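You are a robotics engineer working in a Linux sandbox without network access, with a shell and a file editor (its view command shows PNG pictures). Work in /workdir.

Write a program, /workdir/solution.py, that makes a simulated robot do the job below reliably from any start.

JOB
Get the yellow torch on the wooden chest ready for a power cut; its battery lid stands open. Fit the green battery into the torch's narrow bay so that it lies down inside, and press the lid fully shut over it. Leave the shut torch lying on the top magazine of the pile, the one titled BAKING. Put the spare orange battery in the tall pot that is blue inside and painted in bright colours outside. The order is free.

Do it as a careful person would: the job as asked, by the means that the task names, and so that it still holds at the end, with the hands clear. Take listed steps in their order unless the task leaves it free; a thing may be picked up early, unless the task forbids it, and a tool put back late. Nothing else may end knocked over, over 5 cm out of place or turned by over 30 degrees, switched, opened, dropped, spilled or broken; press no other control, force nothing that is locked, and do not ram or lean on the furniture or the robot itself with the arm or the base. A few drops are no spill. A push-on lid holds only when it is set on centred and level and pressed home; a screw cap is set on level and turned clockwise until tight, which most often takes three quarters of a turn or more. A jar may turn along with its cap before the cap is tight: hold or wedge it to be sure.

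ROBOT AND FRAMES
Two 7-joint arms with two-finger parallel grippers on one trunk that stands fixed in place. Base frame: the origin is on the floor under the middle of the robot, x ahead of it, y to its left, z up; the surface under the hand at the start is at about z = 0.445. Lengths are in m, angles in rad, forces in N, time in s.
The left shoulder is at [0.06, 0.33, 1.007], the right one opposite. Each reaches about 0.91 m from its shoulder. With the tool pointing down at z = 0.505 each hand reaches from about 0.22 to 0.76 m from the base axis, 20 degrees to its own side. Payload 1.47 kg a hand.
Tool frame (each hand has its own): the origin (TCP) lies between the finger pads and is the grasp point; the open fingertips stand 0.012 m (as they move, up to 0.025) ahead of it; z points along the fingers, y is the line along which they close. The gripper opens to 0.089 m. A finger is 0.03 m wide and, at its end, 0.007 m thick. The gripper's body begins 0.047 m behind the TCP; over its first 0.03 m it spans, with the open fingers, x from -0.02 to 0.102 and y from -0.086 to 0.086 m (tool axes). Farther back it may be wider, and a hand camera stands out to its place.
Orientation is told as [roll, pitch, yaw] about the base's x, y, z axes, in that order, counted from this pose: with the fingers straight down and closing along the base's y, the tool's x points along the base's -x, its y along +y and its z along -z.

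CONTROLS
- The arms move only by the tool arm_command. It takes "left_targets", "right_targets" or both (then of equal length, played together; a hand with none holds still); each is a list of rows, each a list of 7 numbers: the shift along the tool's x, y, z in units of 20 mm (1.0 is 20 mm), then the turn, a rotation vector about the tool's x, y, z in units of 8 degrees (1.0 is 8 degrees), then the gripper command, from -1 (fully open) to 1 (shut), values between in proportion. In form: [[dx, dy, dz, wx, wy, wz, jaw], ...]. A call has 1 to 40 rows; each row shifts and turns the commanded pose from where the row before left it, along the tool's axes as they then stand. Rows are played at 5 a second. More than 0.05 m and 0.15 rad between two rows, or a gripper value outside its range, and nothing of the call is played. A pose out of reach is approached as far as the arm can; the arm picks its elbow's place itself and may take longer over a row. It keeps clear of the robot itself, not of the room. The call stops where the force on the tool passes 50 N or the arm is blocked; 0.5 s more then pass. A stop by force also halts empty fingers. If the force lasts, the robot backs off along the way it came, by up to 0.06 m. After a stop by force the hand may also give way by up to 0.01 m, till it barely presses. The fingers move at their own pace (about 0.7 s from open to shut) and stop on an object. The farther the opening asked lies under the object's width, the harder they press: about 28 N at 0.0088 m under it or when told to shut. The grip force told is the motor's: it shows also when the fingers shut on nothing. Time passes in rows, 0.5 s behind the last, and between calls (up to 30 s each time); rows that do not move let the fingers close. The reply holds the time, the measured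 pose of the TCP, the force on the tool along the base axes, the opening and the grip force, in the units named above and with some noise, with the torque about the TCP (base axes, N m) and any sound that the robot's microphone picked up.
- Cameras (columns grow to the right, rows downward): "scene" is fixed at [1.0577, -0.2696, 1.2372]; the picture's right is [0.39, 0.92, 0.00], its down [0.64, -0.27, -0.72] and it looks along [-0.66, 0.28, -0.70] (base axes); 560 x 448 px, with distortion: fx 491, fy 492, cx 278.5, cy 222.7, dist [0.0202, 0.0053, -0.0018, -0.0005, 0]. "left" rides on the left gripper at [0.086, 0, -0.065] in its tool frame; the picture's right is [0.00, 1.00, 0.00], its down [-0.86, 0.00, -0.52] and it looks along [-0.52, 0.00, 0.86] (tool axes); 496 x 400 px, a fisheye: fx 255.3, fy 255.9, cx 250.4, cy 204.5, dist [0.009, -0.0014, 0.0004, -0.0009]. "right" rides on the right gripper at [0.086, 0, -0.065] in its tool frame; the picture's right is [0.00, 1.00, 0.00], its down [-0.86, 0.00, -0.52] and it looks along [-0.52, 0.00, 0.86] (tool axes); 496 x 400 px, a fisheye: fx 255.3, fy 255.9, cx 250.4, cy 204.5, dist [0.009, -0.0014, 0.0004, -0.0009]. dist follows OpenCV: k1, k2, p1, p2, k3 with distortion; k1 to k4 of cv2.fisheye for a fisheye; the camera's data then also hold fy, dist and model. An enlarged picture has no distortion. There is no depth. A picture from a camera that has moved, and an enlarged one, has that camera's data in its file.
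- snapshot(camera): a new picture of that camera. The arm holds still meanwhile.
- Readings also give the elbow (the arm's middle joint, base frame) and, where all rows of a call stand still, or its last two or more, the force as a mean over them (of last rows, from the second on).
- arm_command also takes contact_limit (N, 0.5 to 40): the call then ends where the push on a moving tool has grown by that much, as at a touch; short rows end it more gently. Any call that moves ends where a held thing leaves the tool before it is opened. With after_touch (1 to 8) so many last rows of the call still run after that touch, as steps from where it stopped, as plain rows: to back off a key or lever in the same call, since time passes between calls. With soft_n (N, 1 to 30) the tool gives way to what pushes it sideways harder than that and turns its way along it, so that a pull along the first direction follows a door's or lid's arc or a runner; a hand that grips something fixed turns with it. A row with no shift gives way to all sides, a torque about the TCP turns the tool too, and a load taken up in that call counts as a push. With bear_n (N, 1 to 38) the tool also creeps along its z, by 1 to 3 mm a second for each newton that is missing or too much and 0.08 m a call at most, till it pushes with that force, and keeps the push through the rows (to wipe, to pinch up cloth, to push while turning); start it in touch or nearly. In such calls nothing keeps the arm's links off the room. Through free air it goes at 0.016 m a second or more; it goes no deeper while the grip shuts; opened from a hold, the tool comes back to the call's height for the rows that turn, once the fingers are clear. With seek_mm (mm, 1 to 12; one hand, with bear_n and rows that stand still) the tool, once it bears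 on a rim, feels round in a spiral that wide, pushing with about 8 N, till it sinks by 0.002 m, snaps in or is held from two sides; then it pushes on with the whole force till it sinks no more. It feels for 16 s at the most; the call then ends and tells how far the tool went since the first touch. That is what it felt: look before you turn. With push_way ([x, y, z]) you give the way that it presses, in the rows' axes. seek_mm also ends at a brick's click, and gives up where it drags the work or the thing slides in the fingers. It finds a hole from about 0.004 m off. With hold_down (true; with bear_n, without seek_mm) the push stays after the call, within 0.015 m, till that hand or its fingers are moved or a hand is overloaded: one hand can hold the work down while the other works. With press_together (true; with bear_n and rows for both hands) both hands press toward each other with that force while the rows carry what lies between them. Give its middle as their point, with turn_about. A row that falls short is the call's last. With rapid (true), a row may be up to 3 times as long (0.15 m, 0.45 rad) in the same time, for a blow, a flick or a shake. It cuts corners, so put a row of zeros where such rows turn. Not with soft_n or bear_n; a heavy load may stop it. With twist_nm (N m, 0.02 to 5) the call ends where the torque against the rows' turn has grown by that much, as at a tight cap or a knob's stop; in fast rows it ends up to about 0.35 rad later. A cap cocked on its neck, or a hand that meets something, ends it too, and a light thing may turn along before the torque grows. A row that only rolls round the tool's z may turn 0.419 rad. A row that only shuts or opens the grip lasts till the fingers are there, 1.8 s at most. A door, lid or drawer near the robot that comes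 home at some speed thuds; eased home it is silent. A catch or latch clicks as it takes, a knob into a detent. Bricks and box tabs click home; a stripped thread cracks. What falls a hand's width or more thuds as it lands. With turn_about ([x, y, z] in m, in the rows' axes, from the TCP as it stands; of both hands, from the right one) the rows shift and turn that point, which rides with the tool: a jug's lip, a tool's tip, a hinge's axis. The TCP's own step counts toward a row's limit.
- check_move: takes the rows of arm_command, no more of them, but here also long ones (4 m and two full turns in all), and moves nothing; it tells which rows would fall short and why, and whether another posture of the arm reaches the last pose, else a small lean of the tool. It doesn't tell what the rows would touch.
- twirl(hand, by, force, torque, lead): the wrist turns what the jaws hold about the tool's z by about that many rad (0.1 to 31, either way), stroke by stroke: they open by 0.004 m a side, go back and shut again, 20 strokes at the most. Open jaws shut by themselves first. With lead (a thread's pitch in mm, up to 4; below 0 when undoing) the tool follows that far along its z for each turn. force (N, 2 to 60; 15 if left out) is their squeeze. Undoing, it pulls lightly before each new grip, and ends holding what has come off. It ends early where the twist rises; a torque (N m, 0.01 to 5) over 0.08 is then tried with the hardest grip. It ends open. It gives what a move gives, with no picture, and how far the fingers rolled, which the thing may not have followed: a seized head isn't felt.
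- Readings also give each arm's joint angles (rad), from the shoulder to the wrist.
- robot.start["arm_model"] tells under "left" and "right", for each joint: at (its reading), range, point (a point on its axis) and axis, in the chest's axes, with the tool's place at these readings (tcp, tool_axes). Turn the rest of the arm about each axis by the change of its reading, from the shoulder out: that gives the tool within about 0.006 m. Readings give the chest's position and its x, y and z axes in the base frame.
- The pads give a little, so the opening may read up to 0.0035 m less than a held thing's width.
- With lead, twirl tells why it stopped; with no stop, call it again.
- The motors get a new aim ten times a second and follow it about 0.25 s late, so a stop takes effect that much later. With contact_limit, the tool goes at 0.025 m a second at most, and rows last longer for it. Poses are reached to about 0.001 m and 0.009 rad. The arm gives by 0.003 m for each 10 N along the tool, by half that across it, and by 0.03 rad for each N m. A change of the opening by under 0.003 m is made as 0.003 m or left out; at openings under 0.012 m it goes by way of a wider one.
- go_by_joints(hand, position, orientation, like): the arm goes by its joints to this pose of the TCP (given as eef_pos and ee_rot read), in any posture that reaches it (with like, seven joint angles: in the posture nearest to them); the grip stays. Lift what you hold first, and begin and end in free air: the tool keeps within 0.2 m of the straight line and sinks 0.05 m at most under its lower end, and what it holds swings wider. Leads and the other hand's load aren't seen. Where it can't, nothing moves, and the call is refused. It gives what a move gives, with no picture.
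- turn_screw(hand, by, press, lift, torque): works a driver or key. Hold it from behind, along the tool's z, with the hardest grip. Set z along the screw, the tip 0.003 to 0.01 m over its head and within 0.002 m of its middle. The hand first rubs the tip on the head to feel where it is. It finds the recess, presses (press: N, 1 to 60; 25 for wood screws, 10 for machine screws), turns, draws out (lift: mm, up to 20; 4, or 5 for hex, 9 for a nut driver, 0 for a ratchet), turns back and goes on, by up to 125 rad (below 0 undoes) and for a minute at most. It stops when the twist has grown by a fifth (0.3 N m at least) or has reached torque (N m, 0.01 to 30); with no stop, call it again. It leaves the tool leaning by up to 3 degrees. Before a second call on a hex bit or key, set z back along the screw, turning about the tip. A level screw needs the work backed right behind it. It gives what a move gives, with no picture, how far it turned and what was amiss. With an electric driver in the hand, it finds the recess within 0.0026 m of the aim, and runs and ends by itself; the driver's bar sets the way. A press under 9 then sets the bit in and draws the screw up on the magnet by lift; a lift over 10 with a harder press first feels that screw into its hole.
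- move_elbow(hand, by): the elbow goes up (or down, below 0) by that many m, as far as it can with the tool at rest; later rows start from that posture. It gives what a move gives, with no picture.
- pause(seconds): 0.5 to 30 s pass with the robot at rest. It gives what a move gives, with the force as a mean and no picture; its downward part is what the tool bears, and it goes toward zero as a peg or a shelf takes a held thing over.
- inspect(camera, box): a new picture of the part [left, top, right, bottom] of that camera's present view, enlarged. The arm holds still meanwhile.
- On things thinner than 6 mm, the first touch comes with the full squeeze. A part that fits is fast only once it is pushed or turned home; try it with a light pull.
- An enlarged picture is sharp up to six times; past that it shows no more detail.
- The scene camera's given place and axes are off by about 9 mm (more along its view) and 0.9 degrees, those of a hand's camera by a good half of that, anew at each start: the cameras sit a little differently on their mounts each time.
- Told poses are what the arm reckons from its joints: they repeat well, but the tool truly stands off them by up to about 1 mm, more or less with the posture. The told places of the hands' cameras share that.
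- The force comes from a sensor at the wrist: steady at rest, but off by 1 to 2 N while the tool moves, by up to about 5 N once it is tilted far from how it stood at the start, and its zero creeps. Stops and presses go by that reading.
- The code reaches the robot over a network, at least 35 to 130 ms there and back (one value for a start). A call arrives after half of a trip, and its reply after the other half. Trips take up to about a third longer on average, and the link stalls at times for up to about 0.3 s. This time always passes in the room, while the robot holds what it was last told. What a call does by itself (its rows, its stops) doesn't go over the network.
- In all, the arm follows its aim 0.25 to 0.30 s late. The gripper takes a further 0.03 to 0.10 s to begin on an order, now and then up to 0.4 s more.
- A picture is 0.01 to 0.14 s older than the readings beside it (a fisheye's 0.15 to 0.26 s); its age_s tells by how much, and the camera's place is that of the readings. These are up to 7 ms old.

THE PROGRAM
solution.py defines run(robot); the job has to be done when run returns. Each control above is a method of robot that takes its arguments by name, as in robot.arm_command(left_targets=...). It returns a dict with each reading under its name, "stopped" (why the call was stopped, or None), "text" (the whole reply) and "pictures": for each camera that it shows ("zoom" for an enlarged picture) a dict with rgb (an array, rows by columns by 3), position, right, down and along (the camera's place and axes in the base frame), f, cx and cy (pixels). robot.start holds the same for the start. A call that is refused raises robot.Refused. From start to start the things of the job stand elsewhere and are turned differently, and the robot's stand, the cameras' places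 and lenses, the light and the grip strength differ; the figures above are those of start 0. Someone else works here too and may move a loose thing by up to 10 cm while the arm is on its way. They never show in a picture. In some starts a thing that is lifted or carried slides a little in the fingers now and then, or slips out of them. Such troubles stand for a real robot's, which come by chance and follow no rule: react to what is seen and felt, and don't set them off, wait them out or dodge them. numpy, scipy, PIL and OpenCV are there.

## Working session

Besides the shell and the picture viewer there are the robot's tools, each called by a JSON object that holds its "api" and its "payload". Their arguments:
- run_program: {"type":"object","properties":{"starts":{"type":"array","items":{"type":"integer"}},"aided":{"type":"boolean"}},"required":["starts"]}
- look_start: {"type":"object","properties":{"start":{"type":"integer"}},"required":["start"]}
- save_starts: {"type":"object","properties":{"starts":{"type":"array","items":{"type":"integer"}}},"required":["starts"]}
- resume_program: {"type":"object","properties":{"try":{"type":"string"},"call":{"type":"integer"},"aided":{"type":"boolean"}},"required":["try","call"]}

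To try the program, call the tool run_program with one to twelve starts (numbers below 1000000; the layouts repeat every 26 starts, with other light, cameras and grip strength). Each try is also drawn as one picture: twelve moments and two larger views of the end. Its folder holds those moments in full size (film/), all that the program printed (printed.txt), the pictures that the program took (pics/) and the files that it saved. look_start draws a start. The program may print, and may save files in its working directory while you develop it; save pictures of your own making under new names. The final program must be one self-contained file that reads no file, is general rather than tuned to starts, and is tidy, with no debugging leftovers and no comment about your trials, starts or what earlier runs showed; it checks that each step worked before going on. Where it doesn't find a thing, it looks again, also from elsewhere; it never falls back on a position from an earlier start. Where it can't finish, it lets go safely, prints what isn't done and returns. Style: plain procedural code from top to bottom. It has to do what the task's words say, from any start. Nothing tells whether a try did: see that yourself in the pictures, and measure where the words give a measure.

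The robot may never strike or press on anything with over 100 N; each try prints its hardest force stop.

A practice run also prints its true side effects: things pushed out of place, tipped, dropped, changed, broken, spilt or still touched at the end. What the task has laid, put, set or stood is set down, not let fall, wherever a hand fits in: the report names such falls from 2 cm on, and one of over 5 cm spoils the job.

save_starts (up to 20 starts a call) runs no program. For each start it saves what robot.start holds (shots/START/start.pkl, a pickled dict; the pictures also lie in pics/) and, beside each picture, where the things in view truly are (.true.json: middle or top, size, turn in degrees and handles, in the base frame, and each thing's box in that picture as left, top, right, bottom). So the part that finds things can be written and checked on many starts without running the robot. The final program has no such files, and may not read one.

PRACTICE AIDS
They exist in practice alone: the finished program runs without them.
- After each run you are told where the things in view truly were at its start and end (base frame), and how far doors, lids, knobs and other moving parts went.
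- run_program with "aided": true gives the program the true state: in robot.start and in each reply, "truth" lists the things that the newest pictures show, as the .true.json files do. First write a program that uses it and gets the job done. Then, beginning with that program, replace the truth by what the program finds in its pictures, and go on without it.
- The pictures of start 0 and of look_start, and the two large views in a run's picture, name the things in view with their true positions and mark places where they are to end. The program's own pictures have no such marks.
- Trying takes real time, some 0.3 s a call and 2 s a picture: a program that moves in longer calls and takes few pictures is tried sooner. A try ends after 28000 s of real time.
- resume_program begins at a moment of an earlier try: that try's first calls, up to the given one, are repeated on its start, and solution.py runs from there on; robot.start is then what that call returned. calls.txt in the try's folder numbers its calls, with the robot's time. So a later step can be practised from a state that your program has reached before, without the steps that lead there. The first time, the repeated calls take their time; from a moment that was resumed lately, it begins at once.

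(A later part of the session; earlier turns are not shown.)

```bash
cd /workdir && wc -l dev/p*.py solution.py && cat dev/p0_head.py
```

```text
   144 dev/p0_head.py
   133 dev/p1_cam.py
   203 dev/p2_find.py
   242 dev/p3_room.py
   110 dev/p4_look.py
   521 dev/p5_task.py
  1353 solution.py
  2706 total
"""Fit the green battery into the torch, shut the lid, lay the torch on the magazines, pot the spare battery.

A pose is [x, y, z, yaw, roll, pitch] in the base frame. A battery's own x points to its plus end, the torch's
from its head to the lid's hinge, where the bay is marked plus. A hand at the same yaw lies along the thing,
with its camera over the minus end or the head.
"""
from functools import partial
from itertools import islice, product

import cv2
import numpy as np
from scipy.ndimage import maximum_filter1d
from scipy.optimize import least_squares
from scipy.spatial.transform import Rotation

# The chest's top, the part of it that is searched (x from, x to, y from, y to), and the part that is worked on.
TABLE = 0.445
AREA = (0.20, 0.86, -0.44, 0.56)
MIDDLE, ROOM = (0.50, -0.06), (0.19, 0.26)

# Battery: its radius, half its length, the label's radius, and the edges of the label's two stripes along it.
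CELL_RADIUS = 0.0166
CELL_HALF = 0.0305
LABEL_RADIUS = 0.0170
STRIPES = ((-0.0244, -0.0226), (0.0092, 0.0112))

# Torch, measured from the middle of its underside; the tops are those of the fitted battery and the shut lid's tab.
BODY_HALF = 0.0275
BAY_MIDDLE = 0.020
BAY_HALF = (0.033, 0.0197)
RIM = 0.041
SEATED_TOP = 0.0376
TAB_TOP = 0.055
HINGE = np.array([0.061, 0.0, 0.045])
LID_OPEN = np.radians(100)

# Pot and magazine pile.
POT_RADIUS = 0.056
POT_TAPER = 0.133
POT_TOP = TABLE + 0.150
PILE_HALF = (0.145, 0.1075)
PILE_HEIGHT = 0.0375

# The height of each thing's own origin while it lies on the chest.
REST = {'pile': TABLE + PILE_HEIGHT, 'pot': POT_TOP, 'torch': TABLE,
        'green': TABLE + 0.0157, 'orange': TABLE + 0.0157}
LOOSE = ('torch', 'green', 'orange')

# Hands: their side, their widest opening and the height at which they clear everything.
SIDE = {'left': 1, 'right': -1}
OPEN = 0.089
HIGH = 0.66

# Where the left hand parks and surveys (x, y, z, yaw), and joint angles with the elbow up and a little out.
# The upper arm leans forward at all of them: upright, it would let the shoulder's joints spin.
PARK = (0.46, 0.53, 0.72, 3.1)
SURVEY = ((0.49, 0.17, 0.76, 0.45), (0.50, 0.0, 0.72, 1.9), (0.56, 0.17, 0.77, 3.5), (0.46, 0.24, 0.71, 4.7))
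POSTURE = [-0.7, 0.45, 0.25, 2.2, -0.2, 0.45, 0.0]

# A thing counts as seen from this score on.
SEEN = {'pile': 0.5, 'pot': 0.55, 'torch': 0.66, 'green': 0.66, 'orange': 0.66}

PARTS = {'orange': 'the orange battery in the pot', 'green': 'the green battery in the bay',
         'lid': 'the lid shut', 'torch': 'the torch on the top magazine'}

now = {}       # the newest readings
aim = {}       # each hand's commanded pose
jaws = {}      # each hand's commanded opening
mounts = {}    # each hand camera's offset from its told place
loads = {}     # for a hand that holds something: its name and its pose in the hand
things = {}    # the pose of each thing that stands or lies free
heard = set()  # the sounds picked up since it was last cleared
done = set()   # the parts of the job that are done


# ---------------------------------------------------------------- geometry

def turn_of(pose):
    return Rotation.from_euler('ZXY', pose[3:]).as_matrix()


def placed(pose, points):
    """Points of a thing's own frame in the base frame."""
    return np.asarray(points) @ turn_of(pose).T + pose[:3]


def within(pose, points):
    """Base-frame points in a thing's own frame."""
    return (np.asarray(points) - pose[:3]) @ turn_of(pose)


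def chained(frame, pose):
    """A pose given in a thing's own frame, in the base frame."""
    pose = np.asarray(pose, float)
    return np.r_[placed(frame, pose[:3]), Rotation.from_matrix(turn_of(frame) @ turn_of(pose)).as_euler('ZXY')]


def relative(frame, pose):
    """A base-frame pose in a thing's own frame."""
    return np.r_[within(frame, pose[:3]), Rotation.from_matrix(turn_of(frame).T @ turn_of(pose)).as_euler('ZXY')]


def inverse(pose):
    return relative(pose, np.zeros(6))


def upright(point, yaw=0.0):
    return np.r_[point, yaw, 0.0, 0.0]


def at_height(pose, height):
    return np.r_[pose[:2], height, pose[3:]]


def apart(first, second):
    """How far two poses lie apart, counting a turn by what it moves a point 5 cm out."""
    change = relative(first, second)
    return np.linalg.norm(change[:3]) + 0.05 * np.linalg.norm(change[3:])


def nearest_turn(angle, reference):
    """The same angle, wound by whole turns to lie nearest the reference."""
    return angle + 2 * np.pi * np.round((reference - angle) / (2 * np.pi))


def lattice(*ranges):
    return np.stack(np.meshgrid(*ranges, indexing='ij'), axis=-1).reshape(-1, len(ranges))


def ring(radius, count=24):
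    angles = np.arange(count) * 2 * np.pi / count
    return radius * np.stack([np.cos(angles), np.sin(angles), 0 * angles], axis=1)


def arcs(stations, angles):
    """Points on a battery's skin at stations along it and angles from its top."""
    x, angle = lattice(stations, angles).T
    return np.stack([x, LABEL_RADIUS * np.sin(angle), LABEL_RADIUS * np.cos(angle)], axis=1)


def on_lid(angle, along, above=0.0, across=0.0):
    """A point of the lid, opened by that angle, in the torch's frame."""
    return HINGE + [above * np.sin(angle) - along * np.cos(angle), across,
                    above * np.cos(angle) + along * np.sin(angle)]
```

```bash
cd /workdir && cat dev/p5_task.py
```

```text
# ---------------------------------------------------------------- carrying

def grip_widths(name, in_hand):
    """A thing's width between the fingers, and the opening with which they come down round it."""
    if name == 'torch':
        return 2 * BODY_HALF, 0.084
    by_the_ends = abs(np.sin(in_hand[3])) > 0.7
    return (2 * CELL_HALF, 0.080) if by_the_ends else (2 * CELL_RADIUS - 0.001, 0.050)


def grips_on(name, turns, lean=35):
    """Ways to take a thing, the most upright first: the thing's pose in the hand, and the hand's pose."""
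    if name == 'torch':
        middle, pivot, room, shifts, lifts = 0.008, 0.025, 0.022, [0.0], [0.0, 0.015]
    else:
        middle, pivot, room, shifts, lifts = 0.0, 0.0, 0.0135, [0.0, 0.009, -0.009], [0.0]
    pitches = [pitch for pitch in (0, 6, -6, 12, -12, 22, -22, 35, -35) if abs(pitch) <= lean]
    ways = lattice(turns, shifts, lifts, np.radians([0, 5, -5, 10, -10, 14, -14, 20, -20]), np.radians(pitches))
    effort = 0.3 * np.abs(np.sin(ways[:, 0])) + np.abs(ways[:, 1:]) @ [30.0, 15.0, 1.0, 1.1]
    grips = []
    for turn, shift, lift, roll, pitch in ways[np.argsort(effort, kind='stable')]:
        hand = np.array([middle, 0, pivot + lift, turn, 0, pitch])
        width = grip_widths(name, hand)[0]
        corner = (width / 2 + 0.009) * abs(np.sin(roll)) + 0.015 * abs(np.sin(pitch)) + shift * np.sin(pitch)
        depth = min(0.011 + pivot / 6, (room - corner) / np.cos(pitch))
        grip = chained(hand, [shift, 0, fingertip(width) - depth, 0, 0, 0])
        if depth > 0.004 + 0.6 * lift:
            grips.append((inverse(grip), chained(np.array([0, pivot * np.sin(roll), 0, 0, roll, 0]), grip)))
    return grips


def plan_carry(robot, name, hands, grips, end_poses, into=None):
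    """A hand and a grip that take a thing to one of the end poses for that grip: (hand, pose in the hand, grip, end)."""
    checks = 0
    for margin in (0.012, 0.005):
        for (in_hand, grip), hand in product(grips, hands):
            points = hand_points(grip_widths(name, in_hand)[1])
            start = wound(hand, chained(things[name], grip))
            if checks > 20 or not workable(hand, start, points, [name], margin):
                continue
            if name == 'torch' and clearance(shaft(start), points_in(boxes_of('hand'))) < 0.005:
                continue
            ends = [wound(hand, end) for end in end_poses(in_hand)]
            ends.sort(key=lambda end: (abs(end[3] - easy_yaw(hand, end)) > 2.4, abs(end[3] - start[3])))
            end = next((end for end in ends if workable(hand, end, points, [name, into], margin)), None)
            if end is not None:
                checks += 1
                make_way(robot, hand)
                way = [at_height(aim[hand], max(aim[hand][2], HIGH)), at_height(start, HIGH), start,
                       at_height(start, HIGH), at_height(end, HIGH), end]
                if can_follow(robot, hand, way):
                    return hand, in_hand, grip, end
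    return None


def grasp(robot, hand, name, in_hand, pose):
    """Come down round a thing from just above, shut the fingers on it and lift it clear of its ground."""
    width = grip_widths(name, in_hand)[0]
    if feel_down(robot, hand, pose[2], 5.0) and aim[hand][2] > pose[2] + 0.003:
        raise RuntimeError(f'the fingers met something beside the {name}')
    set_jaws(robot, hand, 0.0)
    if abs(now[hand + '_opening'] - width) > (0.011 if width > 0.05 else 0.006):
        raise RuntimeError(f'the fingers did not close on the {name}')
    things.pop(name, None)
    loads[hand] = (name, in_hand)
    move(robot, hand, at_height(pose, pose[2] + 0.025), 0.008)


def pick_up(robot, hand, name, in_hand, grip):
    """Look at a thing from high up and from close by, and take it."""
    rise(robot, hand)
    jaws[hand] = OPEN
    travel(robot, hand, at_height(chained(things[name], grip), HIGH))
    confirm(look(robot, hand), name, 0.03)

    jaws[hand] = grip_widths(name, in_hand)[1]
    pose = chained(things[name], grip)
    if not workable(hand, pose, hand_points(jaws[hand]), [name], 0.002):
        raise RuntimeError(f'the {name} needs another grip where it lies')
    move(robot, hand, at_height(pose, pose[2] + (0.085 if name == 'torch' else 0.06)))
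    view = look(robot, hand)
    confirm(view, name, 0.01)
    if name != 'torch':
        close = enlarge(robot, hand, view, placed(things[name], outline(0.042, 0.03)))
        exact = fit_cell(close, things[name], [0.004, 0.004, 0.0005, 0.1, 0.0, 0.0])
        if exact is None:
            raise RuntimeError(f'cannot make out the label of the {name} battery')
        things[name] = at_height(exact, things[name][2])

    pose = chained(things[name], grip)
    move(robot, hand, at_height(pose, aim[hand][2] - 0.015))
    grasp(robot, hand, name, in_hand, pose)


def raised(poses, points):
    """The poses, each lifted until the points clear everything there and at its neighbours."""
    heights = []
    for pose in poses:
        heights.append(pose[2])
        while heights[-1] < 0.75 and clearance([at_height(pose, heights[-1])], points) < 0.018:
            heights[-1] += 0.01
    return [at_height(pose, height) for pose, height in zip(poses, maximum_filter1d(heights, 3))]


def carry_low(robot, hand, end):
    """Carry the load to a pose, or as near over it as is free, by the lowest way, so that it cannot fall far."""
    name, in_hand = loads[hand]
    start = aim[hand]
    sagging = placed(in_hand - [0, 0, 0.006, 0, 0, 0], points_in(boxes_of(name)))
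    points = np.vstack([hand_points(grip_widths(name, in_hand)[0]), sagging])
    sideways = np.array([end[1] - start[1], start[0] - end[0], 0, 0, 0, 0])
    count = int(min(max(np.linalg.norm(sideways) / 0.016, abs(end[3] - start[3]) / 0.15), 32)) + 3
    ways = []
    for bend in (0.0, 0.25, -0.25, 0.5, -0.5):
        line = np.linspace(start, end, count) + np.outer(np.sin(np.linspace(0, np.pi, count)), bend * sideways)
        way = raised([at_height(pose, REST[name] + 0.025 - in_hand[2]) for pose in line], points)
        ways.append((np.mean(way, axis=0)[2] + 0.03 * abs(bend), way))
    for _, way in sorted(ways, key=lambda option: option[0]):
        way = [at_height(start, max(start[2], way[0][2])), *way[1:], at_height(end, max(end[2], way[-1][2]))]
        if can_follow(robot, hand, way):
            return follow(robot, hand, way, 0.025)
    return travel(robot, hand, end)


def let_go(robot, hand, opening):
    """Open the fingers and draw the hand straight up."""
    loads.pop(hand, None)
    set_jaws(robot, hand, opening)
    move(robot, hand, at_height(aim[hand], aim[hand][2] + 0.04), 0.01)
    rise(robot, hand)


def put_down(robot, hand, end):
    """Carry the load to where the hand's pose is end, lower it until it rests there and let go."""
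    name, in_hand = loads[hand]
    carry_low(robot, hand, at_height(end, end[2] + 0.025))
    if not feel_down(robot, hand, end[2] - 0.025, 6.0, 0.002):
        raise RuntimeError(f'nothing to set the {name} on')
    let_go(robot, hand, grip_widths(name, in_hand)[1])
    things[name] = chained(end, in_hand)


def turned(point, yaw=0.0):
    """Twelve level poses at a point, turned every way from a yaw on."""
    return [upright(point, yaw + turn) for turn in np.arange(12) * np.pi / 6]


def holding(goals, in_hand):
    """The hand's poses that bring a thing, held so, to each of the goals."""
    return [chained(goal, inverse(in_hand)) for goal in goals]


def free_spots(name, near):
    """Points of the chest's middle, nearest first, where a thing can lie well apart from all others."""
    spots = lattice(np.arange(0.38, 0.67, 0.02), np.arange(-0.26, 0.17, 0.02), [REST[name]])
    room = 0.11 if name == 'torch' else 0.075
    for spot in spots[np.argsort(np.linalg.norm(spots[:, :2] - near, axis=1))]:
        if clearance([upright(spot)], np.array([[0, 0, 0.02], [0, 0, 0.12]]), [name]) > room:
            yield spot


def pushes_on(name):
    """Ways to push a thing into the open with the shut fingers, the most upright first: the hand's poses."""
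    pose, body = things[name], points_in(boxes_of(name))
    lanes = []
    for heading, aside in lattice(np.arange(16) * np.pi / 8, [0.0, 0.012, -0.012]):
        lane = chained(upright([*pose[:2], TABLE + 0.014], heading), [0, aside, 0, 0, 0, 0])
        track = [pose + np.r_[step * turn_of(lane)[:, 0], 0, 0, 0] for step in np.linspace(0.01, 0.07, 4)]
        if clearance(track, 0.5 * body, [name]) > 0.002 and (np.abs(track[-1][:2] - MIDDLE) < ROOM).all():
            skin = within(lane, placed(pose, body))
            behind = skin[np.abs(skin[:, 1]) < 0.018, 0].min() - 0.023
            lanes.append((abs(aside) - clearance(track[-1:], body, [name]), lane, behind))
    tilts = sorted(lattice(*[np.radians(range(-45, 46, 15))] * 2), key=np.linalg.norm)
    for tilt, (_, lane, behind), turn in product(tilts, sorted(lanes, key=lambda option: option[0]), (0.0, np.pi)):
        tips = [chained(lane, [behind + step, 0, 0, turn, *tilt]) for step in np.linspace(0, 0.08, 4)]
        yield [chained(tip, [0, 0, fingertip(0.0), 0, 0, 0]) for tip in tips]


def push_clear(robot, name):
    """Push a thing that lies too close to something for the fingers into the open."""
    points = hand_points(0.0)
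    for poses, hand in product(pushes_on(name), ('right', 'left')):
        if not all(workable(hand, pose, points, [name] * bool(k), 0.004) for k, pose in enumerate(poses)):
            continue
        make_way(robot, hand)
        start = wound(hand, poses[0])
        end = np.r_[poses[-1][:3], start[3:]]
        if can_follow(robot, hand, [at_height(aim[hand], max(aim[hand][2], HIGH)), at_height(start, HIGH), start, end]):
            rise(robot, hand)
            jaws[hand] = 0.0
            travel(robot, hand, at_height(start, HIGH))
            if not feel_down(robot, hand, start[2], 5.0, 0.01):
                play(robot, hand, [end], 0.004, contact_limit=5.0)
            return rise(robot, hand)


def relay(robot, name, suits):
    """Move a thing to a free spot where it lies as suits the next step; if the fingers have no room, make some."""
    grips = grips_on(name, np.arange(0, 4, 2 if name == 'torch' else 1) * np.pi / 2, 22 if name == 'torch' else 35)
    spots = free_spots(name, MIDDLE if name == 'torch' else things[name][:2])
    choices = filter(None, ([goal for goal in turned(spot) if suits(goal)] for spot in spots))
    for goals in islice(choices, 0, 40, 8):
        plan = plan_carry(robot, name, ['right', 'left'], grips, partial(holding, goals))
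        if plan:
            hand, in_hand, grip, end = plan
            pick_up(robot, hand, name, in_hand, grip)
            return put_down(robot, hand, end)
    if name != 'torch' and clearance([things[name]], points_in(boxes_of(name)), set(things) - {'torch'}) < 0.02:
        relay(robot, 'torch', partial(hands_at, margin=0.02))
    elif not over_pile(things[name][:3]):
        push_clear(robot, name)
    raise RuntimeError(f'the fingers had no room to take the {name}')


def fetch(robot, name, hands, grips, end_poses, into):
    """Pick a thing up for one of the end poses, first moving it to a better place if need be; (hand, end)."""
    plan = plan_carry(robot, name, hands, grips, end_poses, into)
    if plan is None:
        in_hand, grip = grips[0]
        points = hand_points(grip_widths(name, in_hand)[1])
        takers = [hand for hand in hands if any(in_reach(hand, end, 0.005) for end in end_poses(in_hand))] or hands
        relay(robot, name, lambda goal: any(workable(hand, chained(goal, grip), points, [name], 0.02) for hand in takers))
        plan = plan_carry(robot, name, hands, grips, end_poses, into)
    if plan is None:
        raise RuntimeError(f'no way to take the {name}')
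    hand, in_hand, grip, end = plan
    pick_up(robot, hand, name, in_hand, grip)
    return hand, end


# ---------------------------------------------------------------- the spare battery

def pot_holds_orange(robot, hand, yaw):
    """Look straight down into the pot for the orange label."""
    make_way(robot, hand)
    jaws[hand] = OPEN
    travel(robot, hand, chained(upright([*things['pot'][:2], HIGH], yaw), [0.06, 0, 0, 0, 0, 0]))
    view = look(robot, hand)
    confirm(view, 'pot', 0.02)
    floor = placed(at_height(things['pot'], TABLE + 0.03), lattice(*[np.linspace(-0.02, 0.02, 21)] * 2, [0.0]))
    red, _, blue = np.float32(sample(view['rgb'], view, floor[None])[0]).T
    return np.mean(red > 1.5 * blue + 10) > 0.08


def pot_orange(robot):
    """Lower the orange battery into the pot as far as the hand goes, and let it go there."""
    need(robot, 'pot')
    if 'orange' not in things and pot_holds_orange(robot, 'right', np.pi):
        return
    need(robot, 'orange')
    hand, end = fetch(robot, 'orange', ['right', 'left'], grips_on('orange', [0.0, np.pi]),
                      lambda in_hand: turned([*things['pot'][:2], POT_TOP - 0.026]), 'pot')
    carry_low(robot, hand, at_height(end, HIGH + 0.01))
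    confirm(look(robot, hand), 'pot', 0.02)
    move(robot, hand, upright([*things['pot'][:2], POT_TOP + 0.05], end[3]))
    if feel_down(robot, hand, end[2], 3.0) and aim[hand][2] > POT_TOP - 0.015:
        raise RuntimeError('the hand met the rim of the pot')
    let_go(robot, hand, 0.038)
    if not pot_holds_orange(robot, hand, end[3]):
        raise RuntimeError('the orange battery is not in the pot')


# ---------------------------------------------------------------- the torch

def over_bay(torch, height, station=BAY_MIDDLE):
    """The level pose at a station along the torch and a height over its underside."""
    return chained(torch, [station, 0, height, 0, 0, 0])


def lid_sweep(torch):
    """Hand poses in which the shut fingers sweep the lid from behind its open place to nearly shut."""
    edges = [on_lid(LID_OPEN, 0.056, 0.025)] + [on_lid(angle, 0.056, 0.008) for angle in np.radians(range(100, 15, -12))]
    return [chained(torch, upright(edge + [0.015, 0, fingertip(0.0)])) for edge in edges]


def hands_at(torch, margin):
    """The hands that have reach and room to fit the battery and shut the lid with the torch lying so."""
    poses = [over_bay(torch, 0.055), lid_sweep(torch)[0], over_bay(torch, 0.07, 0.0)]
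    points = hand_points(0.04)
    return [hand for hand in ('right', 'left') if all(workable(hand, pose, points, ['torch', 'green'], margin) for pose in poses)]


def come_over_torch(robot, margin=0.004):
    """Bring a hand over the torch, which is first moved if none can work on it; the hand and its view."""
    need(robot, 'torch')
    if not hands_at(things['torch'], margin):
        relay(robot, 'torch', partial(hands_at, margin=0.02))
    hand = hands_at(things['torch'], margin)[0]
    make_way(robot, hand)
    jaws[hand] = OPEN
    travel(robot, hand, at_height(over_bay(things['torch'], 0.0, 0.035), HIGH))
    view = look(robot, hand)
    confirm(view, 'torch', 0.02)
    return hand, view


def green_on_torch(robot, hand, view):
    """The green battery's pose in the torch's frame, from a view from above; None if it is not on the torch."""
    close = enlarge(robot, hand, view, placed(over_bay(things['torch'], RIM, 0.01), outline(0.06, 0.045)))
    top = placed(things['torch'], lattice(np.linspace(-0.05, 0.07, 49), np.linspace(-0.025, 0.025, 21), [RIM + 0.015]))
    green = sample(close['maps']['green'], close, top[None])[0]
    if green.mean() < 0.03:
        things['torch'] = at_height(fit_bay(close, things['torch']), things['torch'][2])
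        return None
    label = np.average(top, axis=0, weights=green) - [0, 0, 0.01]
    for turn, pitch in lattice(np.radians(sorted(range(-180, 180, 15), key=abs)), np.radians([0, 40, -40])):
        guess = chained(np.r_[label, things['torch'][3] + turn, 0, pitch], [-np.mean(STRIPES), 0, 0, 0, 0, 0])
        cell = fit_cell(close, guess, [0.004, 0.004, 0.012, 0.1, 0.0, 0.2])
        if cell is not None:
            return relative(things['torch'], cell)
    raise RuntimeError('cannot make out how the green battery lies on the torch')


def lies_true(cell):
    """Whether a battery with this pose in the torch's frame lies along the bay and level in its mouth or deeper."""
    off = np.abs(placed(cell, [[CELL_HALF, 0, 0], [-CELL_HALF, 0, 0]]) - [BAY_MIDDLE, 0, cell[2]]).max(axis=0)
    return (off < [CELL_HALF + 0.006, 0.006, 0.004]).all()


def lift_off_torch(robot, hand, cell):
    """Take the battery, lying askew with this pose in the torch's frame, by its upper end and lay it on the chest."""
    axis = turn_of(cell)[:, 0]
    heading = np.arctan2(axis[1], axis[0])
    point = placed(cell, [np.clip(-0.05 * np.sin(cell[5]), -0.02, 0.02), 0, 0])
    pose = upright(point, (heading + np.pi / 4) % (np.pi / 2) - np.pi / 4)
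    width, jaws[hand] = grip_widths('green', relative(pose, cell))
    pose[2] = max(point[2] - 0.011, RIM + 0.001) + fingertip(width)
    in_hand, pose = relative(pose, cell), chained(things['torch'], pose)
    move(robot, hand, at_height(pose, pose[2] + 0.06))
    now.update(robot.pause(seconds=0.6))
    empty = push_on(hand)
    grasp(robot, hand, 'green', in_hand, pose)
    now.update(robot.pause(seconds=0.6))
    if empty - push_on(hand) > 1.85:
        feel_down(robot, hand, pose[2], 6.0, 0.002)
        let_go(robot, hand, grip_widths('green', in_hand)[1])
        raise RuntimeError('the torch comes up with the battery')
    move(robot, hand, at_height(pose, pose[2] + 0.05), 0.008)
    clear_hands(robot)


def set_in_bay(robot):
    """Set the green battery, plus end to the hinge, into the mouth of the bay."""
    need(robot, 'green')
    mouth = RIM + CELL_RADIUS
    hand, end = fetch(robot, 'green', hands_at(things['torch'], 0.004), grips_on('green', [0.0], 12),
                      lambda in_hand: holding([over_bay(things['torch'], mouth - 0.005)], in_hand), 'torch')
    torch = things['torch']
    for go, height, last in ((carry_low, mouth + 0.09, 0.03), (move, mouth + 0.025, 0.002)):
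        go(robot, hand, wound(hand, *holding([over_bay(torch, height)], loads[hand][1])))
        view = look(robot, hand)
        cell = chained(measured(hand), loads[hand][1])
        both = [placed(cell, points_in(boxes_of('green'))), placed(over_bay(torch, RIM, 0.0), outline(0.02, 0.03))]
        close = enlarge(robot, hand, view, np.vstack(both))
        torch = fit_bay(close, torch, last)
        cell = fit_cell(close, cell, [0.004, 0.001, 0.003, 0.01, 0.0, 0.08])
        if cell is None:
            raise RuntimeError('the green battery has shifted in the fingers')
        loads[hand] = ('green', relative(measured(hand), cell))
    things['torch'] = at_height(torch, things['torch'][2])

    station = BAY_MIDDLE
    for _ in range(4):
        above, inside = holding([over_bay(torch, mouth + step, station) for step in (0.004, -0.006)], loads[hand][1])
        settle(robot, hand, above)
        middle = over_bay(torch, RIM, station)[:3]
        force, torque = push_on(hand), torque_about(hand, middle)
        feel_down(robot, hand, max(inside[2], torch[2] + RIM + fingertip(2 * CELL_RADIUS)), 15.0, 0.002)
        lever = (torque - torque_about(hand, middle)) @ turn_of(torch)[:, 1] / max(push_on(hand) - force, 7.0)
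        if abs(lever) < 0.015:
            return let_go(robot, hand, 0.042)
        move(robot, hand, at_height(aim[hand], above[2]))
        station -= 0.0025 * np.sign(lever)
    raise RuntimeError('an end of the green battery keeps landing on the rim of the bay')


def press(robot, hand, station, height, is_home):
    """Press with the shut fingers on the torch, harder until is_home(gap); the gap left over the height expected."""
    target = over_bay(things['torch'], height + fingertip(0.0), station)
    set_jaws(robot, hand, 0.0)
    move(robot, hand, at_height(target, target[2] + 0.045))
    feel_down(robot, hand, target[2] - 0.004, 4.0, 0.003)
    for force in (20.0, 30.0, 40.0):
        feel_down(robot, hand, target[2] - 0.02, np.clip(force - push_on(hand), 2.0, 40.0), 0.0012)
        gap = measured(hand)[2] - target[2]
        if is_home(gap):
            break
    rise(robot, hand)
    return gap


def fit_green(robot):
    """Get the green battery into the bay and push it down until it lies on the bay's floor."""
    hand, view = come_over_torch(robot, 0.012)
    cell = green_on_torch(robot, hand, view)
    if cell is None:
        set_in_bay(robot)
        hand, view = come_over_torch(robot)
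        cell = green_on_torch(robot, hand, view)
    if cell is None:
        raise RuntimeError('the green battery is not in the bay')
    if not lies_true(cell):
        lift_off_torch(robot, hand, cell)
        raise RuntimeError('the green battery lay askew on the torch')
    if abs(press(robot, hand, BAY_MIDDLE, SEATED_TOP, lambda gap: gap < 0.001)) > 0.003:
        raise RuntimeError('the green battery does not go down into the bay')


def shut_lid(robot):
    """Sweep the lid down and press on its tab until it clicks."""
    hand, view = come_over_torch(robot)
    sweep = [unwound(hand, pose) for pose in lid_sweep(things['torch'])]
    set_jaws(robot, hand, 0.0)
    follow(robot, hand, [at_height(sweep[0], aim[hand][2]), sweep[0]], 0.02)
    swept = play(robot, hand, sweep[1:], 0.005, contact_limit=12.0)
    rise(robot, hand)
    if not swept:
        raise RuntimeError('the lid does not come down')

    hand, view = come_over_torch(robot)
    heard.clear()
    gap = press(robot, hand, 0.001, TAB_TOP, lambda gap: 'click' in heard)
    if 'click' not in heard and abs(gap) > 0.003:
        raise RuntimeError('the lid does not click shut')


def lay_torch(robot):
    """Lay the shut torch on the middle of the top magazine; it crosses the edge end first, so that it cannot topple."""
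    need(robot, 'pile', 'torch')
    pile = things['pile']
    edge = np.argmax(np.abs(within(pile, things['torch'][:3])[:2]) / PILE_HALF)
    hand, end = fetch(robot, 'torch', ['left', 'right'], grips_on('torch', [0.0, np.pi], 22),
                      partial(holding, turned(pile[:3], pile[3])[3 * edge::6]), 'pile')
    if not over_pile(aim[hand][:3]):
        line = np.linspace(aim[hand][:3], at_height(end, aim[hand][2])[:3], 20)
        carry_low(robot, hand, np.r_[line[over_pile(line, 0.10).argmax()], end[3:]])
    put_down(robot, hand, end)
    jaws[hand] = OPEN
    move(robot, hand, at_height(aim[hand], HIGH + 0.04))
    view = look(robot, hand)
    note_things(['pile'], [view])
    confirm(view, 'torch', 0.04)
    if not over_pile(things['torch'][:3], -0.06):
        raise RuntimeError('the torch is not on the middle of the magazine')


# ---------------------------------------------------------------- the job

def survey_chest(robot):
    """Learn how both hand cameras sit and where everything is."""
    note_things(REST, survey(robot, 'left') + survey(robot, 'right'))
    need(robot, *REST)


def clear_hands(robot):
    """Set down what a hand still holds on a free spot, open the fingers and raise the hands."""
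    for hand in SIDE:
        if hand in loads and push_on(hand) < 5.0:
            name, in_hand = loads[hand]
            lowest = placed(chained(aim[hand], in_hand), points_in(boxes_of(name)))[:, 2].min()
            height = TABLE + aim[hand][2] - lowest
            ends = (np.r_[spot[:2], height, aim[hand][3] + turn, aim[hand][4:]]
                    for spot in free_spots(name, aim[hand][:2]) for turn in (0.0, 0.8, -0.8))
            put_down(robot, hand, next((end for end in ends if workable(hand, end, hand_points(OPEN), [], 0.012)),
                                       at_height(aim[hand], height)))
        elif aim[hand][2] < HIGH - 0.03:
            let_go(robot, hand, jaws[hand] or np.clip(now[hand + '_opening'] + 0.02, 0.05, OPEN))


def park_hands(robot):
    clear_hands(robot)
    for hand in SIDE:
        park(robot, hand)


def take_stock(robot):
    """After a setback, free the hands and see anew where the loose things are."""
    park_hands(robot)
    before = {name: pose for name, pose in things.items() if name != 'pile'}
    missing = note_things(before, survey(robot, 'right'))
    for name, pose in before.items():
        if name in missing and name in ('green', 'orange'):
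            del things[name]
        elif apart(pose, things[name]) < 0.02:
            things[name] = pose


def attempt(robot, step, tries=12):
    """Try a step until it works, taking stock after each setback; False if it never does."""
    for trial in range(tries):
        try:
            if trial or loads:
                take_stock(robot)
            step(robot)
            return True
        except (RuntimeError, robot.Refused) as setback:
            print(f'{step.__name__}: {setback}')
    return False


def run(robot):
    for state in (mounts, loads, things, done, heard):
        state.clear()
    now.update(robot.start)
    for hand in SIDE:
        aim[hand], jaws[hand] = measured(hand), OPEN

    attempt(robot, survey_chest, 3)
    if len(mounts) == len(SIDE):
        if attempt(robot, pot_orange):
            done.add('orange')
        for part, step in (('green', fit_green), ('lid', shut_lid), ('torch', lay_torch)):
            if not attempt(robot, step):
                break
            done.add(part)
    attempt(robot, park_hands, 3)

    left_over = [text for part, text in PARTS.items() if part not in done]
    print('Not done: ' + '; '.join(left_over) if left_over else 'The job is done.')
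```

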